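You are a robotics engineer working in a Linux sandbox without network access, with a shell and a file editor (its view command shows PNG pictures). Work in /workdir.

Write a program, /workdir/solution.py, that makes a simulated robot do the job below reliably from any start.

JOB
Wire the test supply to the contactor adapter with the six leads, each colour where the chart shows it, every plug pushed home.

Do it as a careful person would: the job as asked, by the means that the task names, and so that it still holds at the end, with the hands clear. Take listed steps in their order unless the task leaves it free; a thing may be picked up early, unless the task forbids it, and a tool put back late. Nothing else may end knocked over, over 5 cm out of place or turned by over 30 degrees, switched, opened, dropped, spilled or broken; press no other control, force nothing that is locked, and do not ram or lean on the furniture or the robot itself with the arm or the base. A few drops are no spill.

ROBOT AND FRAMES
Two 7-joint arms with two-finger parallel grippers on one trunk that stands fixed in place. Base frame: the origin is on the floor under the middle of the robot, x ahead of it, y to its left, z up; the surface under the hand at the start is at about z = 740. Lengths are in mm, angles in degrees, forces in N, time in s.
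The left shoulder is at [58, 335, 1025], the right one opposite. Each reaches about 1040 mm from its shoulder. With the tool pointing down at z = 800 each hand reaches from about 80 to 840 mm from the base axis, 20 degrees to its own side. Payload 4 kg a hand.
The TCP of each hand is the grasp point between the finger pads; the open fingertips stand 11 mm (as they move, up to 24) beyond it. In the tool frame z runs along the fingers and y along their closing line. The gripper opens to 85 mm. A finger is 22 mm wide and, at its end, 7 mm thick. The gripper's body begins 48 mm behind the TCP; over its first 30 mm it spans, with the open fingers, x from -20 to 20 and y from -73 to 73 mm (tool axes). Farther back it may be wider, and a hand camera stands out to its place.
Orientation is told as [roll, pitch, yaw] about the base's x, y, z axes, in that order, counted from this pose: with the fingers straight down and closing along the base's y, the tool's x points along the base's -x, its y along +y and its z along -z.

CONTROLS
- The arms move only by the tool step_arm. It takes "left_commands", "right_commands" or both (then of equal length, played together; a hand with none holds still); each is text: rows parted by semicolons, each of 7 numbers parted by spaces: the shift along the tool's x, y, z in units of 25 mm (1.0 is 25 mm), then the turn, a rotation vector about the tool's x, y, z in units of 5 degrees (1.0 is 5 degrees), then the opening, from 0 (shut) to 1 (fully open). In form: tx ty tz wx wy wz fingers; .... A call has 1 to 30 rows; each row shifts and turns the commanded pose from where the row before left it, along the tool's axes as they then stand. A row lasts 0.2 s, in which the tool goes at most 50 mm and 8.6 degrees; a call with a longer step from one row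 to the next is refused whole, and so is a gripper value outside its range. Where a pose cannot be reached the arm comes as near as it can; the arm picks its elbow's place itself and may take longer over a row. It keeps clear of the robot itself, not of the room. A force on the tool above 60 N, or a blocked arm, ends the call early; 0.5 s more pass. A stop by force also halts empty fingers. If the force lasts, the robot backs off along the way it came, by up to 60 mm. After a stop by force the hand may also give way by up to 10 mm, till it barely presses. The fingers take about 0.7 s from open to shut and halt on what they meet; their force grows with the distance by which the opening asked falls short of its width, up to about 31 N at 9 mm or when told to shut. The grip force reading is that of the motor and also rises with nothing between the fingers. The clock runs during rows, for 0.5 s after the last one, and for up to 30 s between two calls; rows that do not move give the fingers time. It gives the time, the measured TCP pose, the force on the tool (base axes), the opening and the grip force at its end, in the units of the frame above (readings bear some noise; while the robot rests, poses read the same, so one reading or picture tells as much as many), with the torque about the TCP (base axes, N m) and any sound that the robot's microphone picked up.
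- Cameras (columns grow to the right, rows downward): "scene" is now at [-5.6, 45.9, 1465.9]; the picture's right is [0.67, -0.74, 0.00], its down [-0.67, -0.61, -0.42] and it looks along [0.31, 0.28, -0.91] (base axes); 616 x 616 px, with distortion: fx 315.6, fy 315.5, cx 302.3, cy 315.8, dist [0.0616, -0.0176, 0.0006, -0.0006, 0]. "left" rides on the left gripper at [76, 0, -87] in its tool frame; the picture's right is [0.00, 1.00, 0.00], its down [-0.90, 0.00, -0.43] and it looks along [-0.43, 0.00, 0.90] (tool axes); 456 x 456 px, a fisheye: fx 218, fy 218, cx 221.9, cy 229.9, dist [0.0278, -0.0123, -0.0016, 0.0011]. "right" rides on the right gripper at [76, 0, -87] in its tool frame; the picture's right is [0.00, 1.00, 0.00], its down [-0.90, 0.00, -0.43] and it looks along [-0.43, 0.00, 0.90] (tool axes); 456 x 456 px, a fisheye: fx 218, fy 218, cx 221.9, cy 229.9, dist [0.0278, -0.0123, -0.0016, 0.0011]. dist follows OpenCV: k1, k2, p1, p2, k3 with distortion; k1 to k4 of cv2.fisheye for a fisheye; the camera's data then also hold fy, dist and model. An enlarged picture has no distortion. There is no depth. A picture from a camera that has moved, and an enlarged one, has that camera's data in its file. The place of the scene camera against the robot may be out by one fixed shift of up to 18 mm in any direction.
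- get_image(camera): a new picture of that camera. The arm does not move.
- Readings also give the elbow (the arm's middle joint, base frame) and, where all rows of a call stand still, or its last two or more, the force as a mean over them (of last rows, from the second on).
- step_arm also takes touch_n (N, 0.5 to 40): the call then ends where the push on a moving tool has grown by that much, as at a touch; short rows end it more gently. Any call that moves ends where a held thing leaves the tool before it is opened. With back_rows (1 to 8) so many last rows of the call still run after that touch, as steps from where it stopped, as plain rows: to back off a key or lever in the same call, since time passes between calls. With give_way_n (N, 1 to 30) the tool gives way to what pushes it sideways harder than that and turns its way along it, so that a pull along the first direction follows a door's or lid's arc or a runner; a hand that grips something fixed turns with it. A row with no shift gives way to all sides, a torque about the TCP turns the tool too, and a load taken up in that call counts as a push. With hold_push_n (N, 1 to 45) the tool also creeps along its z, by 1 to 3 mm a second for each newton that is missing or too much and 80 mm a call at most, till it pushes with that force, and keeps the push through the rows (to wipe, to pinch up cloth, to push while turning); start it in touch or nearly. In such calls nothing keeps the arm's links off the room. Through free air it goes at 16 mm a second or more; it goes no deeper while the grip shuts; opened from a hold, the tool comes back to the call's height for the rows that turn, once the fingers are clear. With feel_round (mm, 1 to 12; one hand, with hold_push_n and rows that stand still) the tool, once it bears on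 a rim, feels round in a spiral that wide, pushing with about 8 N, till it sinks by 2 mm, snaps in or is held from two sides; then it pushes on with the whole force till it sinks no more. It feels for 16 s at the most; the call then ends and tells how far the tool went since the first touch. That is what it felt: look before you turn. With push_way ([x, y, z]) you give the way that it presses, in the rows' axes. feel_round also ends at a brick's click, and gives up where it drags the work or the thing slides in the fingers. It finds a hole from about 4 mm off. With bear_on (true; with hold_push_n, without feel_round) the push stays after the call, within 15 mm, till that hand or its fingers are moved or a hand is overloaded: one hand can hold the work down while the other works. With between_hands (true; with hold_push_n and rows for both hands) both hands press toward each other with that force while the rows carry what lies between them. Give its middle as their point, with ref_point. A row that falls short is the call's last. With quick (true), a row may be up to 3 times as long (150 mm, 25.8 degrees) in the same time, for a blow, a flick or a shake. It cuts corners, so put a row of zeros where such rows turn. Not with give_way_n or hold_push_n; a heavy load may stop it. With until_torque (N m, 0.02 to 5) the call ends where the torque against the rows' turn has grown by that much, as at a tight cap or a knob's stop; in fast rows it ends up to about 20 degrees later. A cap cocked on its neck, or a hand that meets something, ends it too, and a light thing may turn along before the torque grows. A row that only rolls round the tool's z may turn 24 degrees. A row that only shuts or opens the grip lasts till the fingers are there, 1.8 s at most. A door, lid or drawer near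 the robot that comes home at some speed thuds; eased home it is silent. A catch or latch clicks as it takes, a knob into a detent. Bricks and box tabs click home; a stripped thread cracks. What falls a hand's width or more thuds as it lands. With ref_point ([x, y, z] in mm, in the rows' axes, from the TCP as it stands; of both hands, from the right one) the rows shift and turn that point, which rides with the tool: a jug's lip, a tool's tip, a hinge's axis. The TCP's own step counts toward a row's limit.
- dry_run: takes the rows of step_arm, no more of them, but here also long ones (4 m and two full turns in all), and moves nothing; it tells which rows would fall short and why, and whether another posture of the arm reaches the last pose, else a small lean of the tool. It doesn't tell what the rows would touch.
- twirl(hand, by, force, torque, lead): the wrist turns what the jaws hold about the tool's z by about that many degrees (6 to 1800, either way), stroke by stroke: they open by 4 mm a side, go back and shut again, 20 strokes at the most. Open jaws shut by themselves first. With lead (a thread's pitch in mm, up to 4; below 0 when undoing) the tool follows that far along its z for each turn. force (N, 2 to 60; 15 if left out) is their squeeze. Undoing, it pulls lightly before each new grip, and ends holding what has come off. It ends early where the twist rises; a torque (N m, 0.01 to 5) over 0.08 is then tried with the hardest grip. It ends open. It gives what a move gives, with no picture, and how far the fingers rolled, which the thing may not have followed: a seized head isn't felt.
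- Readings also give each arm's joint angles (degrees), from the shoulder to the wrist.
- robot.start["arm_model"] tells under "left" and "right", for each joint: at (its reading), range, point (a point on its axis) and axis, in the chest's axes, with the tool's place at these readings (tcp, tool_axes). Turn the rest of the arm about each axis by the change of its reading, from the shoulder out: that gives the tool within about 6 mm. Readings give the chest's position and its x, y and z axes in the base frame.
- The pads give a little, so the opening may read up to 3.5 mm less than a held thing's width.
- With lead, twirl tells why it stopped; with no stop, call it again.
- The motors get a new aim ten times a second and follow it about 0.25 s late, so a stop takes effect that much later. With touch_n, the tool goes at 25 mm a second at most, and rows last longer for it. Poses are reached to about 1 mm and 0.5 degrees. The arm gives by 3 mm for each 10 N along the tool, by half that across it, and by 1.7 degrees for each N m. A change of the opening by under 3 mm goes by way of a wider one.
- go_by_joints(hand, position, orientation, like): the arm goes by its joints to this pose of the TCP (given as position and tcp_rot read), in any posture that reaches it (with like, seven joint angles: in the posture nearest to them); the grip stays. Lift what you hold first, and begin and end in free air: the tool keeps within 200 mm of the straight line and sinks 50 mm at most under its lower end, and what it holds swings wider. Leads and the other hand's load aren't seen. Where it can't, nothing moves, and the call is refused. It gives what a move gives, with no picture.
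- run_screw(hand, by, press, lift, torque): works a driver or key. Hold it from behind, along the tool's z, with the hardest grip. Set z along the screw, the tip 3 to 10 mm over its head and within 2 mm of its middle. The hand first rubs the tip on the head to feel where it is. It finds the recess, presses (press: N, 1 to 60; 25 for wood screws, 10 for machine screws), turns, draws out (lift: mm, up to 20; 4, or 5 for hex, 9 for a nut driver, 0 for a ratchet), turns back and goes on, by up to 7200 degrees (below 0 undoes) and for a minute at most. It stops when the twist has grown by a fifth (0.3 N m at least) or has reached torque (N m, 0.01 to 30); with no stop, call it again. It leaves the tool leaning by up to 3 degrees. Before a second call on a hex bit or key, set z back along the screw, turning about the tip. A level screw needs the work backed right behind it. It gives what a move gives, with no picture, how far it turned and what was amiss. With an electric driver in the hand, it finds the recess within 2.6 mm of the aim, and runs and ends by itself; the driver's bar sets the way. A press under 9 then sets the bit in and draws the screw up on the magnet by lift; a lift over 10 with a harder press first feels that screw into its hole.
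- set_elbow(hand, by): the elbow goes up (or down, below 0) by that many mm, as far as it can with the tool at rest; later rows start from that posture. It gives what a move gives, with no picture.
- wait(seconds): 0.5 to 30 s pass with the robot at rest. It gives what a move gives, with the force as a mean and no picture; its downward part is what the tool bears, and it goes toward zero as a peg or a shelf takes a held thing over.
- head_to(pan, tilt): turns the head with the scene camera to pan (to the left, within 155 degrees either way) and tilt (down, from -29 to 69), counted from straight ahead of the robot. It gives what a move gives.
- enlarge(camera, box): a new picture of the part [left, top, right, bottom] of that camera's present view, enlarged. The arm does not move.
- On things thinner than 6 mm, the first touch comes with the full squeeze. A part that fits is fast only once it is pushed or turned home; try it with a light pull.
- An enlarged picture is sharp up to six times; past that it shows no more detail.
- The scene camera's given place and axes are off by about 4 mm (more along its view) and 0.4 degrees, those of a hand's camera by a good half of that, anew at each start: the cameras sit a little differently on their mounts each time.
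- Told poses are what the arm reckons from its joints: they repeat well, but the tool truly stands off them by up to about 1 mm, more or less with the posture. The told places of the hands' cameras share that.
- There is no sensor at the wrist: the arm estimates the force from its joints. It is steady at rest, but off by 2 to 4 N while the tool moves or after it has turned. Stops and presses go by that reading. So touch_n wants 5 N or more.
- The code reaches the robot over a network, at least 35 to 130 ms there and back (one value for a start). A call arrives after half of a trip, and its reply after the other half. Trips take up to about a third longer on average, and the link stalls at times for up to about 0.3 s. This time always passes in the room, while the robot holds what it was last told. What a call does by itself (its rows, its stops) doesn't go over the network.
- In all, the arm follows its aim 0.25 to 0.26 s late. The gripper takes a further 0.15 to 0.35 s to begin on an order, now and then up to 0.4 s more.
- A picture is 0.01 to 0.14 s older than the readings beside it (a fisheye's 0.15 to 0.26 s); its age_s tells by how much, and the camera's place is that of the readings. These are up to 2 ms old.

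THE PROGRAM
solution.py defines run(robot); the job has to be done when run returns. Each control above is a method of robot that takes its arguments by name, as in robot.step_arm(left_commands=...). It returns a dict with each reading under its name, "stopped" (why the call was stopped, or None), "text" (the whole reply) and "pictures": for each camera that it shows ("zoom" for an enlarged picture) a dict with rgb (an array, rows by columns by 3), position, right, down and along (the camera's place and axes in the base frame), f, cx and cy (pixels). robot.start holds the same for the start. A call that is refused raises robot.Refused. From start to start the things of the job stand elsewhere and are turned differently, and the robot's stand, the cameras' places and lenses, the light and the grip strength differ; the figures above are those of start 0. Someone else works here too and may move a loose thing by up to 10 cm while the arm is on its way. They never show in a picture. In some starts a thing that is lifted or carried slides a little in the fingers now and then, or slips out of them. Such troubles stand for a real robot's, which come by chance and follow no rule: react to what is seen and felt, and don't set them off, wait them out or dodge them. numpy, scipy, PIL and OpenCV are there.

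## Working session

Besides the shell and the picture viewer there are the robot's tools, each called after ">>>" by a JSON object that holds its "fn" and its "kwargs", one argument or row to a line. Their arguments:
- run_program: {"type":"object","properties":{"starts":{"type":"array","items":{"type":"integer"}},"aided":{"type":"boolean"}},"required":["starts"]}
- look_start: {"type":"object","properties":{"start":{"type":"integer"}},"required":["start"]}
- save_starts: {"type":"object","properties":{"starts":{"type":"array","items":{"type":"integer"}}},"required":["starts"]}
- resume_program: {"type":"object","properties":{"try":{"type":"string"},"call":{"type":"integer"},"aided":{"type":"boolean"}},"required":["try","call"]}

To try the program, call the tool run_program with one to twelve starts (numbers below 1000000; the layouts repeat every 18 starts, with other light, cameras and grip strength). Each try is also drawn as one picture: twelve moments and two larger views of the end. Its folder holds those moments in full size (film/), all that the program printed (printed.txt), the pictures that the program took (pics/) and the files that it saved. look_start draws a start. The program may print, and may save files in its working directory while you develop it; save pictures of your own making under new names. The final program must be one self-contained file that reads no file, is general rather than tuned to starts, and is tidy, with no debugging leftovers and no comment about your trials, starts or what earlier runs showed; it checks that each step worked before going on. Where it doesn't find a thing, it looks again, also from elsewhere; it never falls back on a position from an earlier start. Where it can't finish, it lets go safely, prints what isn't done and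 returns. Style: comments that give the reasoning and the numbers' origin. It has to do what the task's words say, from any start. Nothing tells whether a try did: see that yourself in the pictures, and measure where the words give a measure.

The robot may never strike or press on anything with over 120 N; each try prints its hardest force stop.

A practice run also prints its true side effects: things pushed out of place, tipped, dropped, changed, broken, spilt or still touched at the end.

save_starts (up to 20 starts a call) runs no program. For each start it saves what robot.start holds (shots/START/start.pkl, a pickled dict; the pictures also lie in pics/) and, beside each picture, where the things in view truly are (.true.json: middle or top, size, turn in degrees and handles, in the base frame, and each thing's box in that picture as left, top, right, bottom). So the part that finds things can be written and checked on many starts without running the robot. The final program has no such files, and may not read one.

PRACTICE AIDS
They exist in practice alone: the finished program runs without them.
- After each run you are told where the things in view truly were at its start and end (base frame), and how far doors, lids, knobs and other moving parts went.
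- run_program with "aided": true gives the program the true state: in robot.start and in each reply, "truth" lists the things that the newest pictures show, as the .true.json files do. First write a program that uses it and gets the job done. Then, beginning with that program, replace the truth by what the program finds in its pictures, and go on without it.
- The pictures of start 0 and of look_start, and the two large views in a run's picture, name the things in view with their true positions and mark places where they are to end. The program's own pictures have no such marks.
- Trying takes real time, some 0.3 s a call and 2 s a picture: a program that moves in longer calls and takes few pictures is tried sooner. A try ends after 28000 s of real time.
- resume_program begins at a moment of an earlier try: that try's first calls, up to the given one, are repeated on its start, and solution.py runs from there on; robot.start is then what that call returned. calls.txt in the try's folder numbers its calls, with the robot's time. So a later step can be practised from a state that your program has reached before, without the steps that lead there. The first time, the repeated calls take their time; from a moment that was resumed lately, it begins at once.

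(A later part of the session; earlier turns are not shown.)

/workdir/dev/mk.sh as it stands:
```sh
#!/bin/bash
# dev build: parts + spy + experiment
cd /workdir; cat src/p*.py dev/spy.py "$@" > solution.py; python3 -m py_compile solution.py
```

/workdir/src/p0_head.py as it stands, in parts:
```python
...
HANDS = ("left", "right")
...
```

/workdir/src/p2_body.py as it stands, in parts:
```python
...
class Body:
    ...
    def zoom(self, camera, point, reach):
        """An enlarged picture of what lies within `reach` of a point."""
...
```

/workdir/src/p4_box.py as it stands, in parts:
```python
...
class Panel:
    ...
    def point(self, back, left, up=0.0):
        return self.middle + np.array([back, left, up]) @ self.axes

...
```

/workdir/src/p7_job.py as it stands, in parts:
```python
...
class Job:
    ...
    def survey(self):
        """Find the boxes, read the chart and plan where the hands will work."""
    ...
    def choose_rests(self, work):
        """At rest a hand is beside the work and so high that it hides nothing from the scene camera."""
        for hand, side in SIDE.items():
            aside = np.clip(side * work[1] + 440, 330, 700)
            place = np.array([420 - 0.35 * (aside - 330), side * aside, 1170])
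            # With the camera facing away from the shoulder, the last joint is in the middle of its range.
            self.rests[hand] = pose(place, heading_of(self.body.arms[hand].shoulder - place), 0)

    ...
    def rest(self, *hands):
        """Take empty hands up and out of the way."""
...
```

View /workdir/tmp/a.png

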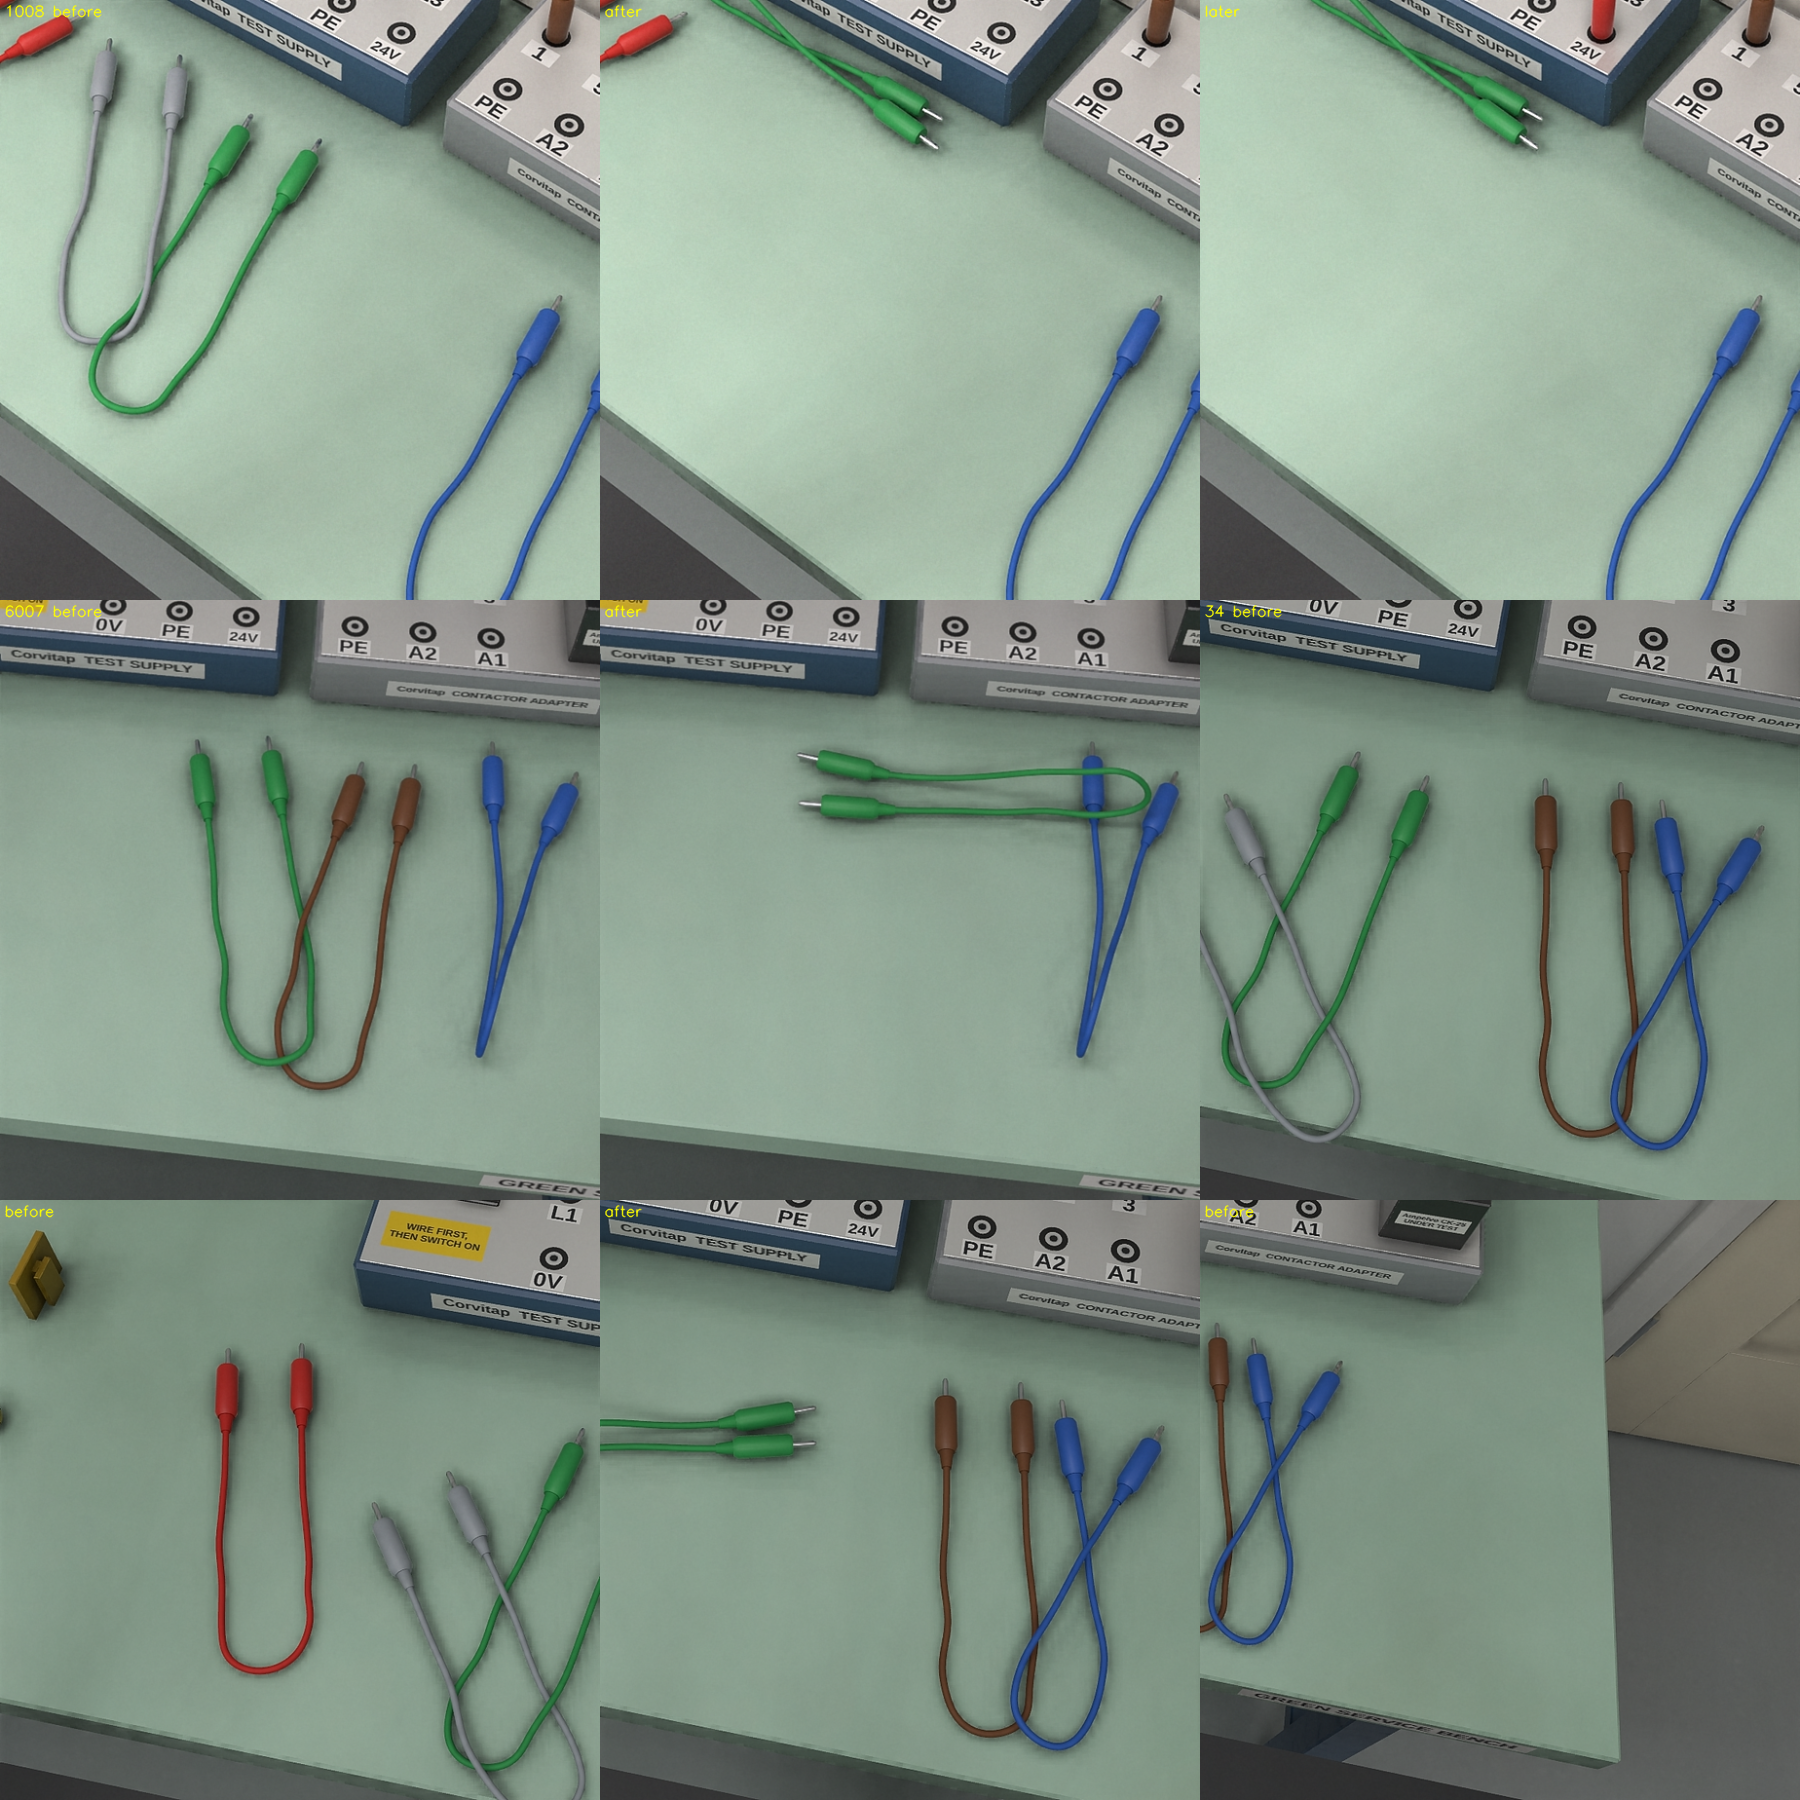

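```bash
cd /workdir; cat > dev/x4.py <<'E'
def MAIN(robot):
    job=Job(robot); job.plan=lambda: job.choose_rests(job.bench.middle)
    job.survey(); job.rest(*HANDS)
    for left in (150,-150): job.body.zoom('scene',job.bench.point(-190,left,-45),210)
E
dev/mk.sh dev/x4.py
```

```text
(no output)
```

>>> {"fn": "run_program", "kwargs": {
  "starts": [0,1,2,3,4,5,6,7,8,9,10,11],
  "aided": true
}}

```text
start 0: the program ran to its end; ended at 1348 s after 700 calls; force stops 0; side effects: none; picture: runs/037_start0/film.png
truly, at the start (base frame, mm): red lead middle [300.0, 622.0, 743.0]; red plug middle [409.0, 614.0, 746.0], turned -106.0 degrees; red plug middle [397.0, 572.0, 746.0], turned -106.0 degrees; grey lead middle [313.0, 442.0, 744.0]; grey plug middle [394.0, 522.0, 746.0], turned -56.0 degrees; grey plug middle [411.0, 480.0, 746.0], turned -55.0 degrees; green lead middle [298.0, 381.0, 744.0]; green plug middle [398.0, 426.0, 746.0], turned -77.0 degrees; green plug middle [408.0, 383.0, 746.0], turned -79.0 degrees; brown lead middle [277.0, 279.0, 743.0]; brown plug middle [382.0, 310.0, 746.0], turned -85.0 degrees; brown plug middle [386.0, 266.0, 746.0], turned -85.0 degrees; blue lead middle [302.0, 172.0, 743.0]; blue plug middle [405.0, 212.0, 746.0], turned -81.0 degrees; blue plug middle [412.0, 168.0, 746.0], turned -81.0 degrees; black lead middle [253.0, 98.0, 743.0]
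truly, at the end (base frame, mm): red lead middle [529.0, 310.0, 891.0]; red plug middle [504.0, 381.0, 800.0], turned -27.0 degrees; red plug middle [507.0, 224.0, 800.0], turned 177.0 degrees; grey lead middle [554.0, 332.0, 892.0]; grey plug middle [554.0, 384.0, 800.0], turned 55.0 degrees; grey plug middle [557.0, 266.0, 800.0], turned 162.0 degrees; green lead middle [444.0, 534.0, 753.0]; green plug middle [459.0, 437.0, 746.0], turned 16.0 degrees; green plug middle [441.0, 422.0, 747.0], turned -7.0 degrees; brown lead middle [562.0, 397.0, 895.0]; brown plug middle [548.0, 468.0, 801.0], turned -8.0 degrees; brown plug middle [557.0, 308.0, 801.0], turned -167.0 degrees; blue lead middle [504.0, 364.0, 889.0]; blue plug middle [499.0, 465.0, 800.0], turned -27.0 degrees; blue plug middle [507.0, 266.0, 800.0], turned -179.0 degrees; black lead middle [590.0, 330.0, 874.0]
Setback: the green plug is not where it was seen.
Setback: the green plug is not where it was seen.
Setback: the green plug is not where it was seen.
Setback: the green plug is not where it was seen.
Setback: the green plug is not where it was seen.
Setback: the green plug is not where it was seen.
Setback: the green plug is not where it was seen.
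Setback: the green plug is not where it was seen.
Setback: the green plug is not where it was seen.
Setback: the green plug is not where it was seen.
Setback: the green plug is not where it was seen.
Setback: the green plug is not where it was seen.
Setback: the green plug is not where it was seen.
Setback: the green plug is not where it was seen.
Setback: the green plug is not where it was seen.
Setback: the green plug is not where it was seen.
Setback: the green plug is not where it was seen.
Setback: the green plug is not where it was seen.
Setback: the green plug is not where it was seen.
Setback: the green plug is not where it was seen.
Setback: the green plug is not where it was seen.
Setback: the green plug is not where it was seen.
Setback: the green plug is not where it was seen.
Setback: the green plug is not where it was seen.
Setback: the green plug is not where it was seen.
Setback: the green plug is not where it was seen.
Setback: the left hand shut to 0.0 mm instead of on a plug.
Setback: the green plug is not where it was seen.
Setback: the green plug is not where it was seen.
Setback: the green plug is not where it was seen.
Not done: the green plug is not known to be home in the supply.
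Not done: the green plug is not known to be home in the adapter.

start 1: the program ran to its end; ended at 982 s after 697 calls; force stops 0; side effects: none; picture: runs/037_start1/film.png
truly, at the start (base frame, mm): red lead middle [727.0, 388.0, 743.0]; red plug middle [776.0, 290.0, 746.0], turned -165.0 degrees; red plug middle [734.0, 279.0, 746.0], turned -165.0 degrees; grey lead middle [626.0, 335.0, 743.0]; grey plug middle [675.0, 237.0, 746.0], turned -165.0 degrees; grey plug middle [633.0, 226.0, 746.0], turned -165.0 degrees; green lead middle [576.0, 209.0, 743.0]; green plug middle [667.0, 148.0, 746.0], turned -135.0 degrees; green plug middle [636.0, 117.0, 746.0], turned -135.0 degrees; brown lead middle [456.0, 166.0, 743.0]; brown plug middle [546.0, 103.0, 746.0], turned -137.0 degrees; brown plug middle [513.0, 73.0, 746.0], turned -137.0 degrees; blue lead middle [402.0, 79.0, 743.0]; blue plug middle [495.0, 20.0, 746.0], turned -134.0 degrees; blue plug middle [464.0, -11.0, 746.0], turned -134.0 degrees; black lead middle [335.0, 27.0, 743.0]
truly, at the end (base frame, mm): red lead middle [660.0, -30.0, 822.0]; red plug middle [576.0, -54.0, 800.0], turned 142.0 degrees; red plug middle [686.0, 58.0, 800.0], turned -112.0 degrees; grey lead middle [626.0, 335.0, 743.0]; grey plug middle [675.0, 237.0, 746.0], turned -165.0 degrees; grey plug middle [633.0, 226.0, 746.0], turned -165.0 degrees; green lead middle [714.0, 17.0, 876.0]; green plug middle [717.0, 86.0, 800.0], turned -107.0 degrees; green plug middle [633.0, 8.0, 800.0], turned -168.0 degrees; brown lead middle [752.0, 5.0, 887.0]; brown plug middle [781.0, 78.0, 800.0], turned -106.0 degrees; brown plug middle [670.0, -25.0, 800.0], turned -169.0 degrees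; blue lead middle [688.0, 25.0, 887.0]; blue plug middle [748.0, 115.0, 800.0], turned -105.0 degrees; blue plug middle [605.0, -23.0, 800.0], turned -173.0 degrees; black lead middle [696.0, -43.0, 884.0]
Setback: the grey lead was not found.
Setback: the grey lead was not found.
Setback: the grey lead was not found.
Setback: the grey lead was not found.
Setback: the grey lead was not found.
Setback: the grey lead was not found.
Setback: the grey lead was not found.
Setback: the grey lead was not found.
Setback: the grey lead was not found.
Setback: the grey lead was not found.
Setback: the grey lead was not found.
Setback: the grey lead was not found.
Setback: the grey lead was not found.
Setback: the grey lead was not found.
Setback: the grey lead was not found.
Setback: the grey lead was not found.
Setback: the grey lead was not found.
Setback: the grey lead was not found.
Setback: the grey lead was not found.
Setback: the grey lead was not found.
Setback: the grey lead was not found.
Setback: the grey lead was not found.
Setback: the grey lead was not found.
Setback: the grey lead was not found.
Setback: the grey lead was not found.
Setback: the grey lead was not found.
Setback: the grey lead was not found.
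Setback: the grey lead was not found.
Setback: the grey lead was not found.
Setback: the grey lead was not found.
Not done: the grey plug is not known to be home in the supply.
Not done: the grey plug is not known to be home in the adapter.

start 2: the program ran to its end; ended at 724 s after 383 calls; force stops 0; side effects: none; picture: runs/037_start2/film.png
truly, at the start (base frame, mm): red lead middle [703.0, 245.0, 743.0]; red plug middle [779.0, 166.0, 746.0], turned -148.0 degrees; red plug middle [742.0, 143.0, 746.0], turned -148.0 degrees; grey lead middle [564.0, 126.0, 743.0]; grey plug middle [671.0, 103.0, 746.0], turned -114.0 degrees; grey plug middle [654.0, 63.0, 746.0], turned -114.0 degrees; green lead middle [545.0, 51.0, 743.0]; green plug middle [639.0, -6.0, 746.0], turned -133.0 degrees; green plug middle [609.0, -38.0, 746.0], turned -133.0 degrees; brown lead middle [462.0, 2.0, 743.0]; brown plug middle [554.0, -58.0, 746.0], turned -134.0 degrees; brown plug middle [523.0, -89.0, 746.0], turned -134.0 degrees; blue lead middle [400.0, -52.0, 743.0]; blue plug middle [486.0, -120.0, 746.0], turned -139.0 degrees; blue plug middle [453.0, -148.0, 746.0], turned -139.0 degrees; black lead middle [388.0, -142.0, 743.0]
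truly, at the end (base frame, mm): red lead middle [672.0, -150.0, 834.0]; red plug middle [588.0, -200.0, 800.0], turned 153.0 degrees; red plug middle [694.0, -88.0, 800.0], turned -137.0 degrees; grey lead middle [738.0, -199.0, 863.0]; grey plug middle [732.0, -121.0, 800.0], turned -100.0 degrees; grey plug middle [653.0, -206.0, 800.0], turned 176.0 degrees; green lead middle [723.0, -126.0, 878.0]; green plug middle [722.0, -57.0, 800.0], turned -115.0 degrees; green plug middle [647.0, -141.0, 800.0], turned -168.0 degrees; brown lead middle [752.0, -146.0, 887.0]; brown plug middle [787.0, -58.0, 800.0], turned -108.0 degrees; brown plug middle [683.0, -176.0, 800.0], turned -176.0 degrees; blue lead middle [699.0, -120.0, 885.0]; blue plug middle [749.0, -25.0, 800.0], turned -107.0 degrees; blue plug middle [618.0, -171.0, 800.0], turned -155.0 degrees; black lead middle [727.0, -196.0, 854.0]
All twelve plugs snapped home and stand where the chart shows them.

start 3: the program ran to its end; ended at 705 s after 399 calls; force stops 0; side effects: none; picture: runs/037_start3/film.png
truly, at the start (base frame, mm): red lead middle [229.0, 531.0, 743.0]; red plug middle [342.0, 544.0, 746.0], turned -96.0 degrees; red plug middle [329.0, 503.0, 746.0], turned -90.0 degrees; grey lead middle [227.0, 476.0, 743.0]; grey plug middle [334.0, 456.0, 746.0], turned -110.0 degrees; grey plug middle [318.0, 416.0, 746.0], turned -116.0 degrees; green lead middle [309.0, 361.0, 743.0]; green plug middle [417.0, 377.0, 746.0], turned -93.0 degrees; green plug middle [415.0, 333.0, 746.0], turned -93.0 degrees; brown lead middle [288.0, 282.0, 743.0]; brown plug middle [397.0, 286.0, 746.0], turned -100.0 degrees; brown plug middle [390.0, 242.0, 746.0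], turned -100.0 degrees; blue lead middle [318.0, 136.0, 743.0]; blue plug middle [418.0, 179.0, 746.0], turned -77.0 degrees; blue plug middle [428.0, 136.0, 746.0], turned -78.0 degrees; black lead middle [317.0, 73.0, 743.0]
truly, at the end (base frame, mm): red lead middle [546.0, 259.0, 876.0]; red plug middle [507.0, 174.0, 800.0], turned -5.0 degrees; red plug middle [491.0, 329.0, 800.0], turned 140.0 degrees; grey lead middle [576.0, 283.0, 892.0]; grey plug middle [541.0, 327.0, 801.0], turned 36.0 degrees; grey plug middle [557.0, 216.0, 800.0], turned 151.0 degrees; green lead middle [493.0, 327.0, 899.0]; green plug middle [493.0, 371.0, 800.0], turned -14.0 degrees; green plug middle [507.0, 258.0, 800.0], turned 179.0 degrees; brown lead middle [547.0, 336.0, 895.0]; brown plug middle [544.0, 411.0, 800.0], turned 7.0 degrees; brown plug middle [557.0, 258.0, 800.0], turned 165.0 degrees; blue lead middle [502.0, 311.0, 890.0]; blue plug middle [495.0, 413.0, 800.0], turned -28.0 degrees; blue plug middle [507.0, 216.0, 800.0], turned -179.0 degrees; black lead middle [587.0, 278.0, 870.0]
All twelve plugs snapped home and stand where the chart shows them.

start 4: the program ran to its end; ended at 2242 s after 1295 calls; force stops 0; side effects: none; picture: runs/037_start4/film.png
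truly, at the start (base frame, mm): red lead middle [654.0, 213.0, 744.0]; red plug middle [752.0, 166.0, 746.0], turned -125.0 degrees; red plug middle [726.0, 130.0, 746.0], turned -132.0 degrees; grey lead middle [662.0, 159.0, 743.0]; grey plug middle [728.0, 71.0, 746.0], turned -155.0 degrees; grey plug middle [688.0, 53.0, 746.0], turned -155.0 degrees; green lead middle [554.0, 39.0, 743.0]; green plug middle [647.0, -19.0, 746.0], turned -133.0 degrees; green plug middle [617.0, -51.0, 746.0], turned -133.0 degrees; brown lead middle [494.0, -25.0, 743.0]; brown plug middle [592.0, -75.0, 746.0], turned -128.0 degrees; brown plug middle [565.0, -109.0, 746.0], turned -128.0 degrees; blue lead middle [421.0, -50.0, 743.0]; blue plug middle [509.0, -119.0, 746.0], turned -138.0 degrees; blue plug middle [471.0, -144.0, 746.0], turned -138.0 degrees; black lead middle [363.0, -134.0, 743.0]
truly, at the end (base frame, mm): red lead middle [598.0, -132.0, 813.0]; red plug middle [695.0, -93.0, 800.0], turned 48.0 degrees; red plug middle [587.0, -200.0, 801.0], turned 118.0 degrees; grey lead middle [690.0, 44.0, 754.0]; grey plug middle [688.0, -23.0, 746.0], turned -75.0 degrees; grey plug middle [646.0, 17.0, 747.0], turned 54.0 degrees; green lead middle [724.0, -132.0, 852.0]; green plug middle [647.0, -141.0, 800.0], turned 156.0 degrees; green plug middle [725.0, -63.0, 800.0], turned -131.0 degrees; brown lead middle [755.0, -157.0, 883.0]; brown plug middle [790.0, -69.0, 800.0], turned -112.0 degrees; brown plug middle [682.0, -176.0, 800.0], turned -144.0 degrees; blue lead middle [702.0, -128.0, 882.0]; blue plug middle [754.0, -33.0, 800.0], turned -115.0 degrees; blue plug middle [617.0, -171.0, 800.0], turned -153.0 degrees; black lead middle [714.0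, -200.0, 868.0]
Setback: the free grey plug does not hang at the station.
Setback: the free grey plug does not hang at the station.
Setback: the free grey plug does not hang at the station.
Setback: the free grey plug does not hang at the station.
Setback: the free grey plug does not hang at the station.
Setback: the free grey plug does not hang at the station.
Setback: the free grey plug does not hang at the station.
Setback: the free grey plug does not hang at the station.
Setback: the free grey plug does not hang at the station.
Setback: the free grey plug does not hang at the station.
Setback: the fingers met something beside the green plug.
Setback: the right hand shut to 0.0 mm instead of on a plug.
Setback: the right hand shut to 0.0 mm instead of on a plug.
Setback: the right hand shut to 0.0 mm instead of on a plug.
Setback: the right hand shut to 0.0 mm instead of on a plug.
Setback: the right hand shut to 0.0 mm instead of on a plug.
Setback: the right hand shut to 0.0 mm instead of on a plug.
Setback: the right hand shut to 0.0 mm instead of on a plug.
Setback: the right hand shut to 0.0 mm instead of on a plug.
Setback: the right hand shut to 0.0 mm instead of on a plug.
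Setback: the right hand shut to 0.0 mm instead of on a plug.
Setback: the right hand shut to 0.0 mm instead of on a plug.
Setback: the right hand shut to 0.0 mm instead of on a plug.
Setback: the right hand shut to 0.0 mm instead of on a plug.
Setback: the right hand shut to 0.0 mm instead of on a plug.
Setback: the right hand shut to 0.0 mm instead of on a plug.
Setback: the right hand shut to 0.0 mm instead of on a plug.
Setback: the right hand shut to 0.0 mm instead of on a plug.
Setback: the right hand shut to 0.0 mm instead of on a plug.
Setback: the right hand shut to 0.0 mm instead of on a plug.
Setback: the right hand shut to 0.0 mm instead of on a plug.
Not done: the grey plug is not known to be home in the supply.
Not done: the grey plug is not known to be home in the adapter.

start 5: the program ran to its end; ended at 714 s after 399 calls; force stops 0; side effects: none; picture: runs/037_start5/film.png
truly, at the start (base frame, mm): red lead middle [647.0, 160.0, 743.0]; red plug middle [738.0, 99.0, 746.0], turned -136.0 degrees; red plug middle [707.0, 68.0, 746.0], turned -136.0 degrees; grey lead middle [580.0, 127.0, 743.0]; grey plug middle [670.0, 65.0, 746.0], turned -136.0 degrees; grey plug middle [638.0, 34.0, 746.0], turned -136.0 degrees; green lead middle [531.0, 36.0, 743.0]; green plug middle [619.0, -29.0, 746.0], turned -138.0 degrees; green plug middle [586.0, -58.0, 746.0], turned -138.0 degrees; brown lead middle [456.0, 1.0, 743.0]; brown plug middle [526.0, -83.0, 746.0], turned -152.0 degrees; brown plug middle [487.0, -104.0, 746.0], turned -152.0 degrees; blue lead middle [374.0, -138.0, 743.0]; blue plug middle [477.0, -176.0, 746.0], turned -122.0 degrees; blue plug middle [453.0, -214.0, 746.0], turned -122.0 degrees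; black lead middle [315.0, -207.0, 743.0]
truly, at the end (base frame, mm): red lead middle [637.0, -213.0, 861.0]; red plug middle [650.0, -119.0, 800.0], turned -126.0 degrees; red plug middle [544.0, -239.0, 800.0], turned 180.0 degrees; grey lead middle [682.0, -221.0, 834.0]; grey plug middle [609.0, -247.0, 800.0], turned 155.0 degrees; grey plug middle [683.0, -155.0, 800.0], turned -119.0 degrees; green lead middle [688.0, -168.0, 867.0]; green plug middle [681.0, -91.0, 801.0], turned -122.0 degrees; green plug middle [605.0, -182.0, 800.0], turned -169.0 degrees; brown lead middle [708.0, -187.0, 887.0]; brown plug middle [745.0, -99.0, 800.0], turned -117.0 degrees; brown plug middle [639.0, -218.0, 800.0], turned -160.0 degrees; blue lead middle [652.0, -152.0, 886.0]; blue plug middle [712.0, -62.0, 800.0], turned -125.0 degrees; blue plug middle [575.0, -211.0, 800.0], turned -155.0 degrees; black lead middle [683.0, -233.0, 853.0]
All twelve plugs snapped home and stand where the chart shows them.

start 6: the program ran to its end; ended at 1610 s after 821 calls; force stops 0; side effects: none; picture: runs/037_start6/film.png
truly, at the start (base frame, mm): red lead middle [760.0, 247.0, 743.0]; red plug middle [832.0, 164.0, 746.0], turned -151.0 degrees; red plug middle [793.0, 143.0, 746.0], turned -151.0 degrees; grey lead middle [582.0, 184.0, 743.0]; grey plug middle [680.0, 135.0, 746.0], turned -128.0 degrees; grey plug middle [653.0, 101.0, 746.0], turned -128.0 degrees; green lead middle [544.0, 91.0, 743.0]; green plug middle [633.0, 27.0, 746.0], turned -138.0 degrees; green plug middle [600.0, -3.0, 746.0], turned -138.0 degrees; brown lead middle [466.0, 52.0, 743.0]; brown plug middle [537.0, -31.0, 746.0], turned -151.0 degrees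; brown plug middle [499.0, -53.0, 746.0], turned -151.0 degrees; blue lead middle [401.0, -57.0, 743.0]; blue plug middle [486.0, -126.0, 746.0], turned -140.0 degrees; blue plug middle [452.0, -154.0, 746.0], turned -140.0 degrees; black lead middle [304.0, -162.0, 743.0]
truly, at the end (base frame, mm): red lead middle [461.0, -107.0, 750.0]; red plug middle [513.0, -57.0, 749.0], turned -10.0 degrees; red plug middle [533.0, -85.0, 746.0], turned -23.0 degrees; grey lead middle [700.0, -167.0, 866.0]; grey plug middle [695.0, -93.0, 800.0], turned -100.0 degrees; grey plug middle [617.0, -171.0, 800.0], turned 178.0 degrees; green lead middle [695.0, -98.0, 867.0]; green plug middle [689.0, -28.0, 800.0], turned -115.0 degrees; green plug middle [612.0, -106.0, 800.0], turned -167.0 degrees; brown lead middle [719.0, -121.0, 884.0]; brown plug middle [755.0, -34.0, 800.0], turned -115.0 degrees; brown plug middle [647.0, -141.0, 800.0], turned -159.0 degrees; blue lead middle [675.0, -95.0, 876.0]; blue plug middle [719.0, 2.0, 800.0], turned -149.0 degrees; blue plug middle [582.0, -135.0, 800.0], turned -124.0 degrees; black lead middle [692.0, -165.0, 856.0]
Setback: the red plug sits askew in the left hand.
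Setback: the red plug sits askew in the left hand.
Setback: the red plug sits askew in the left hand.
Setback: the free red plug does not hang at the station.
Setback: the free red plug does not hang at the station.
Setback: the free red plug does not hang at the station.
Setback: the free red plug does not hang at the station.
Setback: the free red plug does not hang at the station.
Setback: the free red plug does not hang at the station.
Setback: the free red plug does not hang at the station.
Setback: the free red plug does not hang at the station.
Setback: the free red plug does not hang at the station.
Setback: the free red plug does not hang at the station.
Setback: the free red plug does not hang at the station.
Setback: the free red plug does not hang at the station.
Setback: the free red plug does not hang at the station.
Setback: the free red plug does not hang at the station.
Setback: the free red plug does not hang at the station.
Setback: the free red plug does not hang at the station.
Setback: the free red plug does not hang at the station.
Setback: the free red plug does not hang at the station.
Setback: the free red plug does not hang at the station.
Setback: the red plug is not where it was seen.
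Setback: the right hand shut to 0.0 mm instead of on a plug.
Setback: the red plug is not where it was seen.
Setback: the right hand shut to 0.0 mm instead of on a plug.
Setback: the red plug is not where it was seen.
Setback: the right hand shut to 0.0 mm instead of on a plug.
Setback: the right hand shut to 0.0 mm instead of on a plug.
Setback: the red plug is not where it was seen.
Not done: the red plug is not known to be home in the supply.
Not done: the red plug is not known to be home in the adapter.

start 7: the program ran to its end; ended at 710 s after 404 calls; force stops 0; side effects: none; picture: runs/037_start7/film.png
truly, at the start (base frame, mm): red lead middle [609.0, 176.0, 743.0]; red plug middle [714.0, 147.0, 746.0], turned -117.0 degrees; red plug middle [694.0, 108.0, 746.0], turned -117.0 degrees; grey lead middle [585.0, 97.0, 743.0]; grey plug middle [670.0, 29.0, 746.0], turned -140.0 degrees; grey plug middle [636.0, 1.0, 746.0], turned -140.0 degrees; green lead middle [491.0, 52.0, 743.0]; green plug middle [577.0, -17.0, 746.0], turned -140.0 degrees; green plug middle [543.0, -45.0, 746.0], turned -140.0 degrees; brown lead middle [432.0, -43.0, 743.0]; brown plug middle [528.0, -96.0, 746.0], turned -131.0 degrees; brown plug middle [500.0, -129.0, 746.0], turned -131.0 degrees; blue lead middle [375.0, -114.0, 743.0]; blue plug middle [475.0, -158.0, 746.0], turned -125.0 degrees; blue plug middle [450.0, -194.0, 746.0], turned -125.0 degrees; black lead middle [336.0, -191.0, 743.0]
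truly, at the end (base frame, mm): red lead middle [642.0, -212.0, 859.0]; red plug middle [651.0, -118.0, 800.0], turned -134.0 degrees; red plug middle [552.0, -236.0, 800.0], turned 178.0 degrees; grey lead middle [690.0, -223.0, 845.0]; grey plug middle [617.0, -241.0, 800.0], turned 156.0 degrees; grey plug middle [684.0, -155.0, 800.0], turned -132.0 degrees; green lead middle [693.0, -164.0, 863.0]; green plug middle [682.0, -90.0, 800.0], turned -123.0 degrees; green plug middle [612.0, -176.0, 800.0], turned -169.0 degrees; brown lead middle [712.0, -184.0, 888.0]; brown plug middle [747.0, -99.0, 800.0], turned -111.0 degrees; brown plug middle [647.0, -212.0, 800.0], turned 177.0 degrees; blue lead middle [665.0, -162.0, 882.0]; blue plug middle [713.0, -62.0, 800.0], turned -115.0 degrees; blue plug middle [582.0, -206.0, 800.0], turned -158.0 degrees; black lead middle [682.0, -236.0, 848.0]
All twelve plugs snapped home and stand where the chart shows them.

start 8: the program ran to its end; ended at 720 s after 406 calls; force stops 0; side effects: none; picture: runs/037_start8/film.png
truly, at the start (base frame, mm): red lead middle [763.0, 210.0, 743.0]; red plug middle [851.0, 145.0, 746.0], turned -139.0 degrees; red plug middle [818.0, 115.0, 746.0], turned -139.0 degrees; grey lead middle [649.0, 152.0, 743.0]; grey plug middle [713.0, 64.0, 746.0], turned -155.0 degrees; grey plug middle [673.0, 46.0, 746.0], turned -155.0 degrees; green lead middle [549.0, 72.0, 743.0]; green plug middle [641.0, 13.0, 746.0], turned -135.0 degrees; green plug middle [610.0, -19.0, 746.0], turned -135.0 degrees; brown lead middle [487.0, -6.0, 743.0]; brown plug middle [573.0, -74.0, 746.0], turned -140.0 degrees; brown plug middle [539.0, -102.0, 746.0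], turned -140.0 degrees; blue lead middle [433.0, -78.0, 743.0]; blue plug middle [514.0, -152.0, 746.0], turned -144.0 degrees; blue plug middle [478.0, -177.0, 746.0], turned -144.0 degrees; black lead middle [334.0, -119.0, 743.0]
truly, at the end (base frame, mm): red lead middle [673.0, -152.0, 837.0]; red plug middle [588.0, -200.0, 800.0], turned 148.0 degrees; red plug middle [695.0, -92.0, 800.0], turned -134.0 degrees; grey lead middle [730.0, -199.0, 877.0]; grey plug middle [731.0, -128.0, 800.0], turned -102.0 degrees; grey plug middle [653.0, -206.0, 800.0], turned 178.0 degrees; green lead middle [730.0, -135.0, 871.0]; green plug middle [725.0, -63.0, 800.0], turned -121.0 degrees; green plug middle [647.0, -141.0, 800.0], turned -166.0 degrees; brown lead middle [755.0, -156.0, 884.0]; brown plug middle [790.0, -69.0, 800.0], turned -113.0 degrees; brown plug middle [683.0, -176.0, 800.0], turned -157.0 degrees; blue lead middle [703.0, -126.0, 882.0]; blue plug middle [755.0, -33.0, 800.0], turned -110.0 degrees; blue plug middle [617.0, -171.0, 800.0], turned -159.0 degrees; black lead middle [717.0, -200.0, 869.0]
All twelve plugs snapped home and stand where the chart shows them.

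start 9: the program ran to its end; ended at 1686 s after 963 calls; force stops 1, the hardest at 78 N; side effects: none; picture: runs/037_start9/film.png
truly, at the start (base frame, mm): red lead middle [703.0, 275.0, 743.0]; red plug middle [750.0, 176.0, 746.0], turned -166.0 degrees; red plug middle [707.0, 166.0, 746.0], turned -166.0 degrees; grey lead middle [554.0, 162.0, 743.0]; grey plug middle [656.0, 121.0, 746.0], turned -123.0 degrees; grey plug middle [632.0, 84.0, 746.0], turned -123.0 degrees; green lead middle [541.0, 86.0, 743.0]; green plug middle [628.0, 19.0, 746.0], turned -139.0 degrees; green plug middle [595.0, -10.0, 746.0], turned -139.0 degrees; brown lead middle [461.0, 85.0, 743.0]; brown plug middle [521.0, -6.0, 746.0], turned -158.0 degrees; brown plug middle [480.0, -23.0, 746.0], turned -158.0 degrees; blue lead middle [374.0, -27.0, 743.0]; blue plug middle [462.0, -93.0, 746.0], turned -139.0 degrees; blue plug middle [429.0, -122.0, 746.0], turned -139.0 degrees; black lead middle [310.0, -116.0, 743.0]
truly, at the end (base frame, mm): red lead middle [636.0, -128.0, 823.0]; red plug middle [545.0, -157.0, 801.0], turned 160.0 degrees; red plug middle [660.0, -57.0, 800.0], turned -128.0 degrees; grey lead middle [692.0, -118.0, 837.0]; grey plug middle [694.0, -83.0, 792.0], turned -153.0 degrees; grey plug middle [610.0, -162.0, 801.0], turned 160.0 degrees; green lead middle [655.0, -103.0, 862.0]; green plug middle [690.0, -27.0, 800.0], turned -101.0 degrees; green plug middle [604.0, -97.0, 802.0], turned -161.0 degrees; brown lead middle [728.0, -128.0, 858.0]; brown plug middle [755.0, -33.0, 800.0], turned -115.0 degrees; brown plug middle [639.0, -129.0, 805.0], turned -165.0 degrees; blue lead middle [681.0,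 -104.0, 859.0]; blue plug middle [719.0, 2.0, 800.0], turned -116.0 degrees; blue plug middle [574.0, -127.0, 800.0], turned -153.0 degrees; black lead middle [310.0, -116.0, 743.0]
where it was seen.
Setback: the black plug is not where it was seen.
Setback: the black plug is not where it was seen.
Setback: the black plug is not where it was seen.
Setback: the black plug is not where it was seen.
Setback: the black plug is not where it was seen.
Setback: the black plug is not where it was seen.
Setback: the black plug is not where it was seen.
Setback: the black plug is not where it was seen.
Setback: the black plug is not where it was seen.
Setback: the black plug is not where it was seen.
Setback: the black plug is not where it was seen.
Setback: the black plug is not where it was seen.
Setback: the black plug is not where it was seen.
Setback: the black plug is not where it was seen.
Setback: the black plug is not where it was seen.
Setback: the right hand shut to 4.0 mm instead of on a plug.
Setback: the lead snagged.
Setback: the grey lead was not found.
Setback: there is no room for the hand beside the plugs.
Setback: the grey lead was not found.
Setback: there is no room for the hand beside the plugs.
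Setback: the grey lead was not found.
Setback: the grey lead was not found.
Setback: the grey lead was not found.
Setback: there is no room for the hand beside the plugs.
Setback: the grey lead was not found.
Setback: the grey lead was not found.
Setback: there is no room for the hand beside the plugs.
Setback: there is no room for the hand beside the plugs.
Setback: there is no room for the hand beside the plugs.
Setback: there is no room for the hand beside the plugs.
Setback: the grey lead was not found.
Setback: the grey lead was not found.
Setback: there is no room for the hand beside the plugs.
Setback: the grey lead was not found.
Setback: there is no room for the hand beside the plugs.
Setback: there is no room for the hand beside the plugs.
Setback: there is no room for the hand beside the plugs.
Setback: there is no room for the hand beside the plugs.
Setback: the grey lead was not found.
Setback: there is no room for the hand beside the plugs.
Setback: the grey lead was not found.
Setback: there is no room for the hand beside the plugs.
Setback: there is no room for the hand beside the plugs.
Setback: the grey lead was not found.
Setback: the grey lead was not found.
Not done: the black plug is not known to be home in the supply.
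Not done: the grey plug is not known to be home in the supply.
Not done: the grey plug is not known to be home in the adapter.
Not done: the black plug is not known to be home in the adapter.

start 10: the program ran to its end; ended at 757 s after 413 calls; force stops 0; side effects: none; picture: runs/037_start10/film.png
truly, at the start (base frame, mm): red lead middle [626.0, 280.0, 743.0]; red plug middle [718.0, 220.0, 746.0], turned -135.0 degrees; red plug middle [687.0, 189.0, 746.0], turned -135.0 degrees; grey lead middle [533.0, 207.0, 743.0]; grey plug middle [629.0, 155.0, 746.0], turned -130.0 degrees; grey plug middle [601.0, 121.0, 746.0], turned -130.0 degrees; green lead middle [493.0, 99.0, 743.0]; green plug middle [588.0, 44.0, 746.0], turned -132.0 degrees; green plug middle [558.0, 11.0, 746.0], turned -132.0 degrees; brown lead middle [416.0, 29.0, 743.0]; brown plug middle [519.0, -10.0, 746.0], turned -122.0 degrees; brown plug middle [495.0, -47.0, 746.0], turned -122.0 degrees; blue lead middle [345.0, -38.0, 744.0]; blue plug middle [447.0, -78.0, 746.0], turned -120.0 degrees; blue plug middle [423.0, -113.0, 746.0], turned -125.0 degrees; black lead middle [327.0, -96.0, 744.0]
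truly, at the end (base frame, mm): red lead middle [640.0, -144.0, 867.0]; red plug middle [660.0, -58.0, 800.0], turned -109.0 degrees; red plug middle [546.0, -156.0, 800.0], turned 177.0 degrees; grey lead middle [698.0, -166.0, 862.0]; grey plug middle [695.0, -93.0, 800.0], turned -89.0 degrees; grey plug middle [611.0, -162.0, 800.0], turned 176.0 degrees; green lead middle [687.0, -96.0, 874.0]; green plug middle [690.0, -28.0, 800.0], turned -119.0 degrees; green plug middle [606.0, -97.0, 800.0], turned -168.0 degrees; brown lead middle [716.0, -81.0, 824.0]; brown plug middle [641.0, -132.0, 800.0], turned -139.0 degrees; brown plug middle [755.0, -33.0, 800.0], turned -104.0 degrees; blue lead middle [661.0, -84.0, 888.0]; blue plug middle [576.0, -126.0, 800.0], turned -18.0 degrees; blue plug middle [719.0, 2.0, 800.0], turned 119.0 degrees; black lead middle [681.0, -168.0, 857.0]
All twelve plugs snapped home and stand where the chart shows them.

start 11: the program ran to its end; ended at 837 s after 431 calls; force stops 0; side effects: none; picture: runs/037_start11/film.png
truly, at the start (base frame, mm): red lead middle [390.0, 205.0, 743.0]; red plug middle [471.0, 278.0, 746.0], turned -60.0 degrees; red plug middle [493.0, 240.0, 746.0], turned -60.0 degrees; grey lead middle [344.0, 124.0, 745.0]; grey plug middle [442.0, 155.0, 747.0], turned 112.0 degrees; grey plug middle [452.0, 119.0, 746.0], turned 84.0 degrees; green lead middle [407.0, 50.0, 743.0]; green plug middle [516.0, 56.0, 746.0], turned -97.0 degrees; green plug middle [510.0, 13.0, 746.0], turned -99.0 degrees; brown lead middle [388.0, -65.0, 743.0]; brown plug middle [492.0, -28.0, 746.0], turned -82.0 degrees; brown plug middle [498.0, -72.0, 746.0], turned -82.0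 degrees; blue lead middle [388.0, -175.0, 744.0]; blue plug middle [486.0, -125.0, 746.0], turned -75.0 degrees; blue plug middle [497.0, -168.0, 746.0], turned -74.0 degrees; black lead middle [415.0, -228.0, 744.0]
truly, at the end (base frame, mm): red lead middle [651.0, -45.0, 870.0]; red plug middle [593.0, 23.0, 800.0], turned -61.0 degrees; red plug middle [607.0, -126.0, 800.0], turned -134.0 degrees; grey lead middle [705.0, -18.0, 863.0]; grey plug middle [642.0, 22.0, 800.0], turned 50.0 degrees; grey plug middle [657.0, -84.0, 800.0], turned -95.0 degrees; green lead middle [657.0, 23.0, 866.0]; green plug middle [593.0, 64.0, 800.0], turned -73.0 degrees; green plug middle [607.0, -42.0, 800.0], turned -124.0 degrees; brown lead middle [696.0, 28.0, 874.0]; brown plug middle [643.0, 106.0, 800.0], turned -76.0 degrees; brown plug middle [657.0, -42.0, 800.0], turned -102.0 degrees; blue lead middle [586.0, 16.0, 825.0]; blue plug middle [607.0, -84.0, 800.0], turned -92.0 degrees; blue plug middle [593.0, 107.0, 800.0], turned -54.0 degrees; black lead middle [697.0, -32.0, 854.0]
Setback: the fingers met something beside the blue plug.
All twelve plugs snapped home and stand where the chart shows them.
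```

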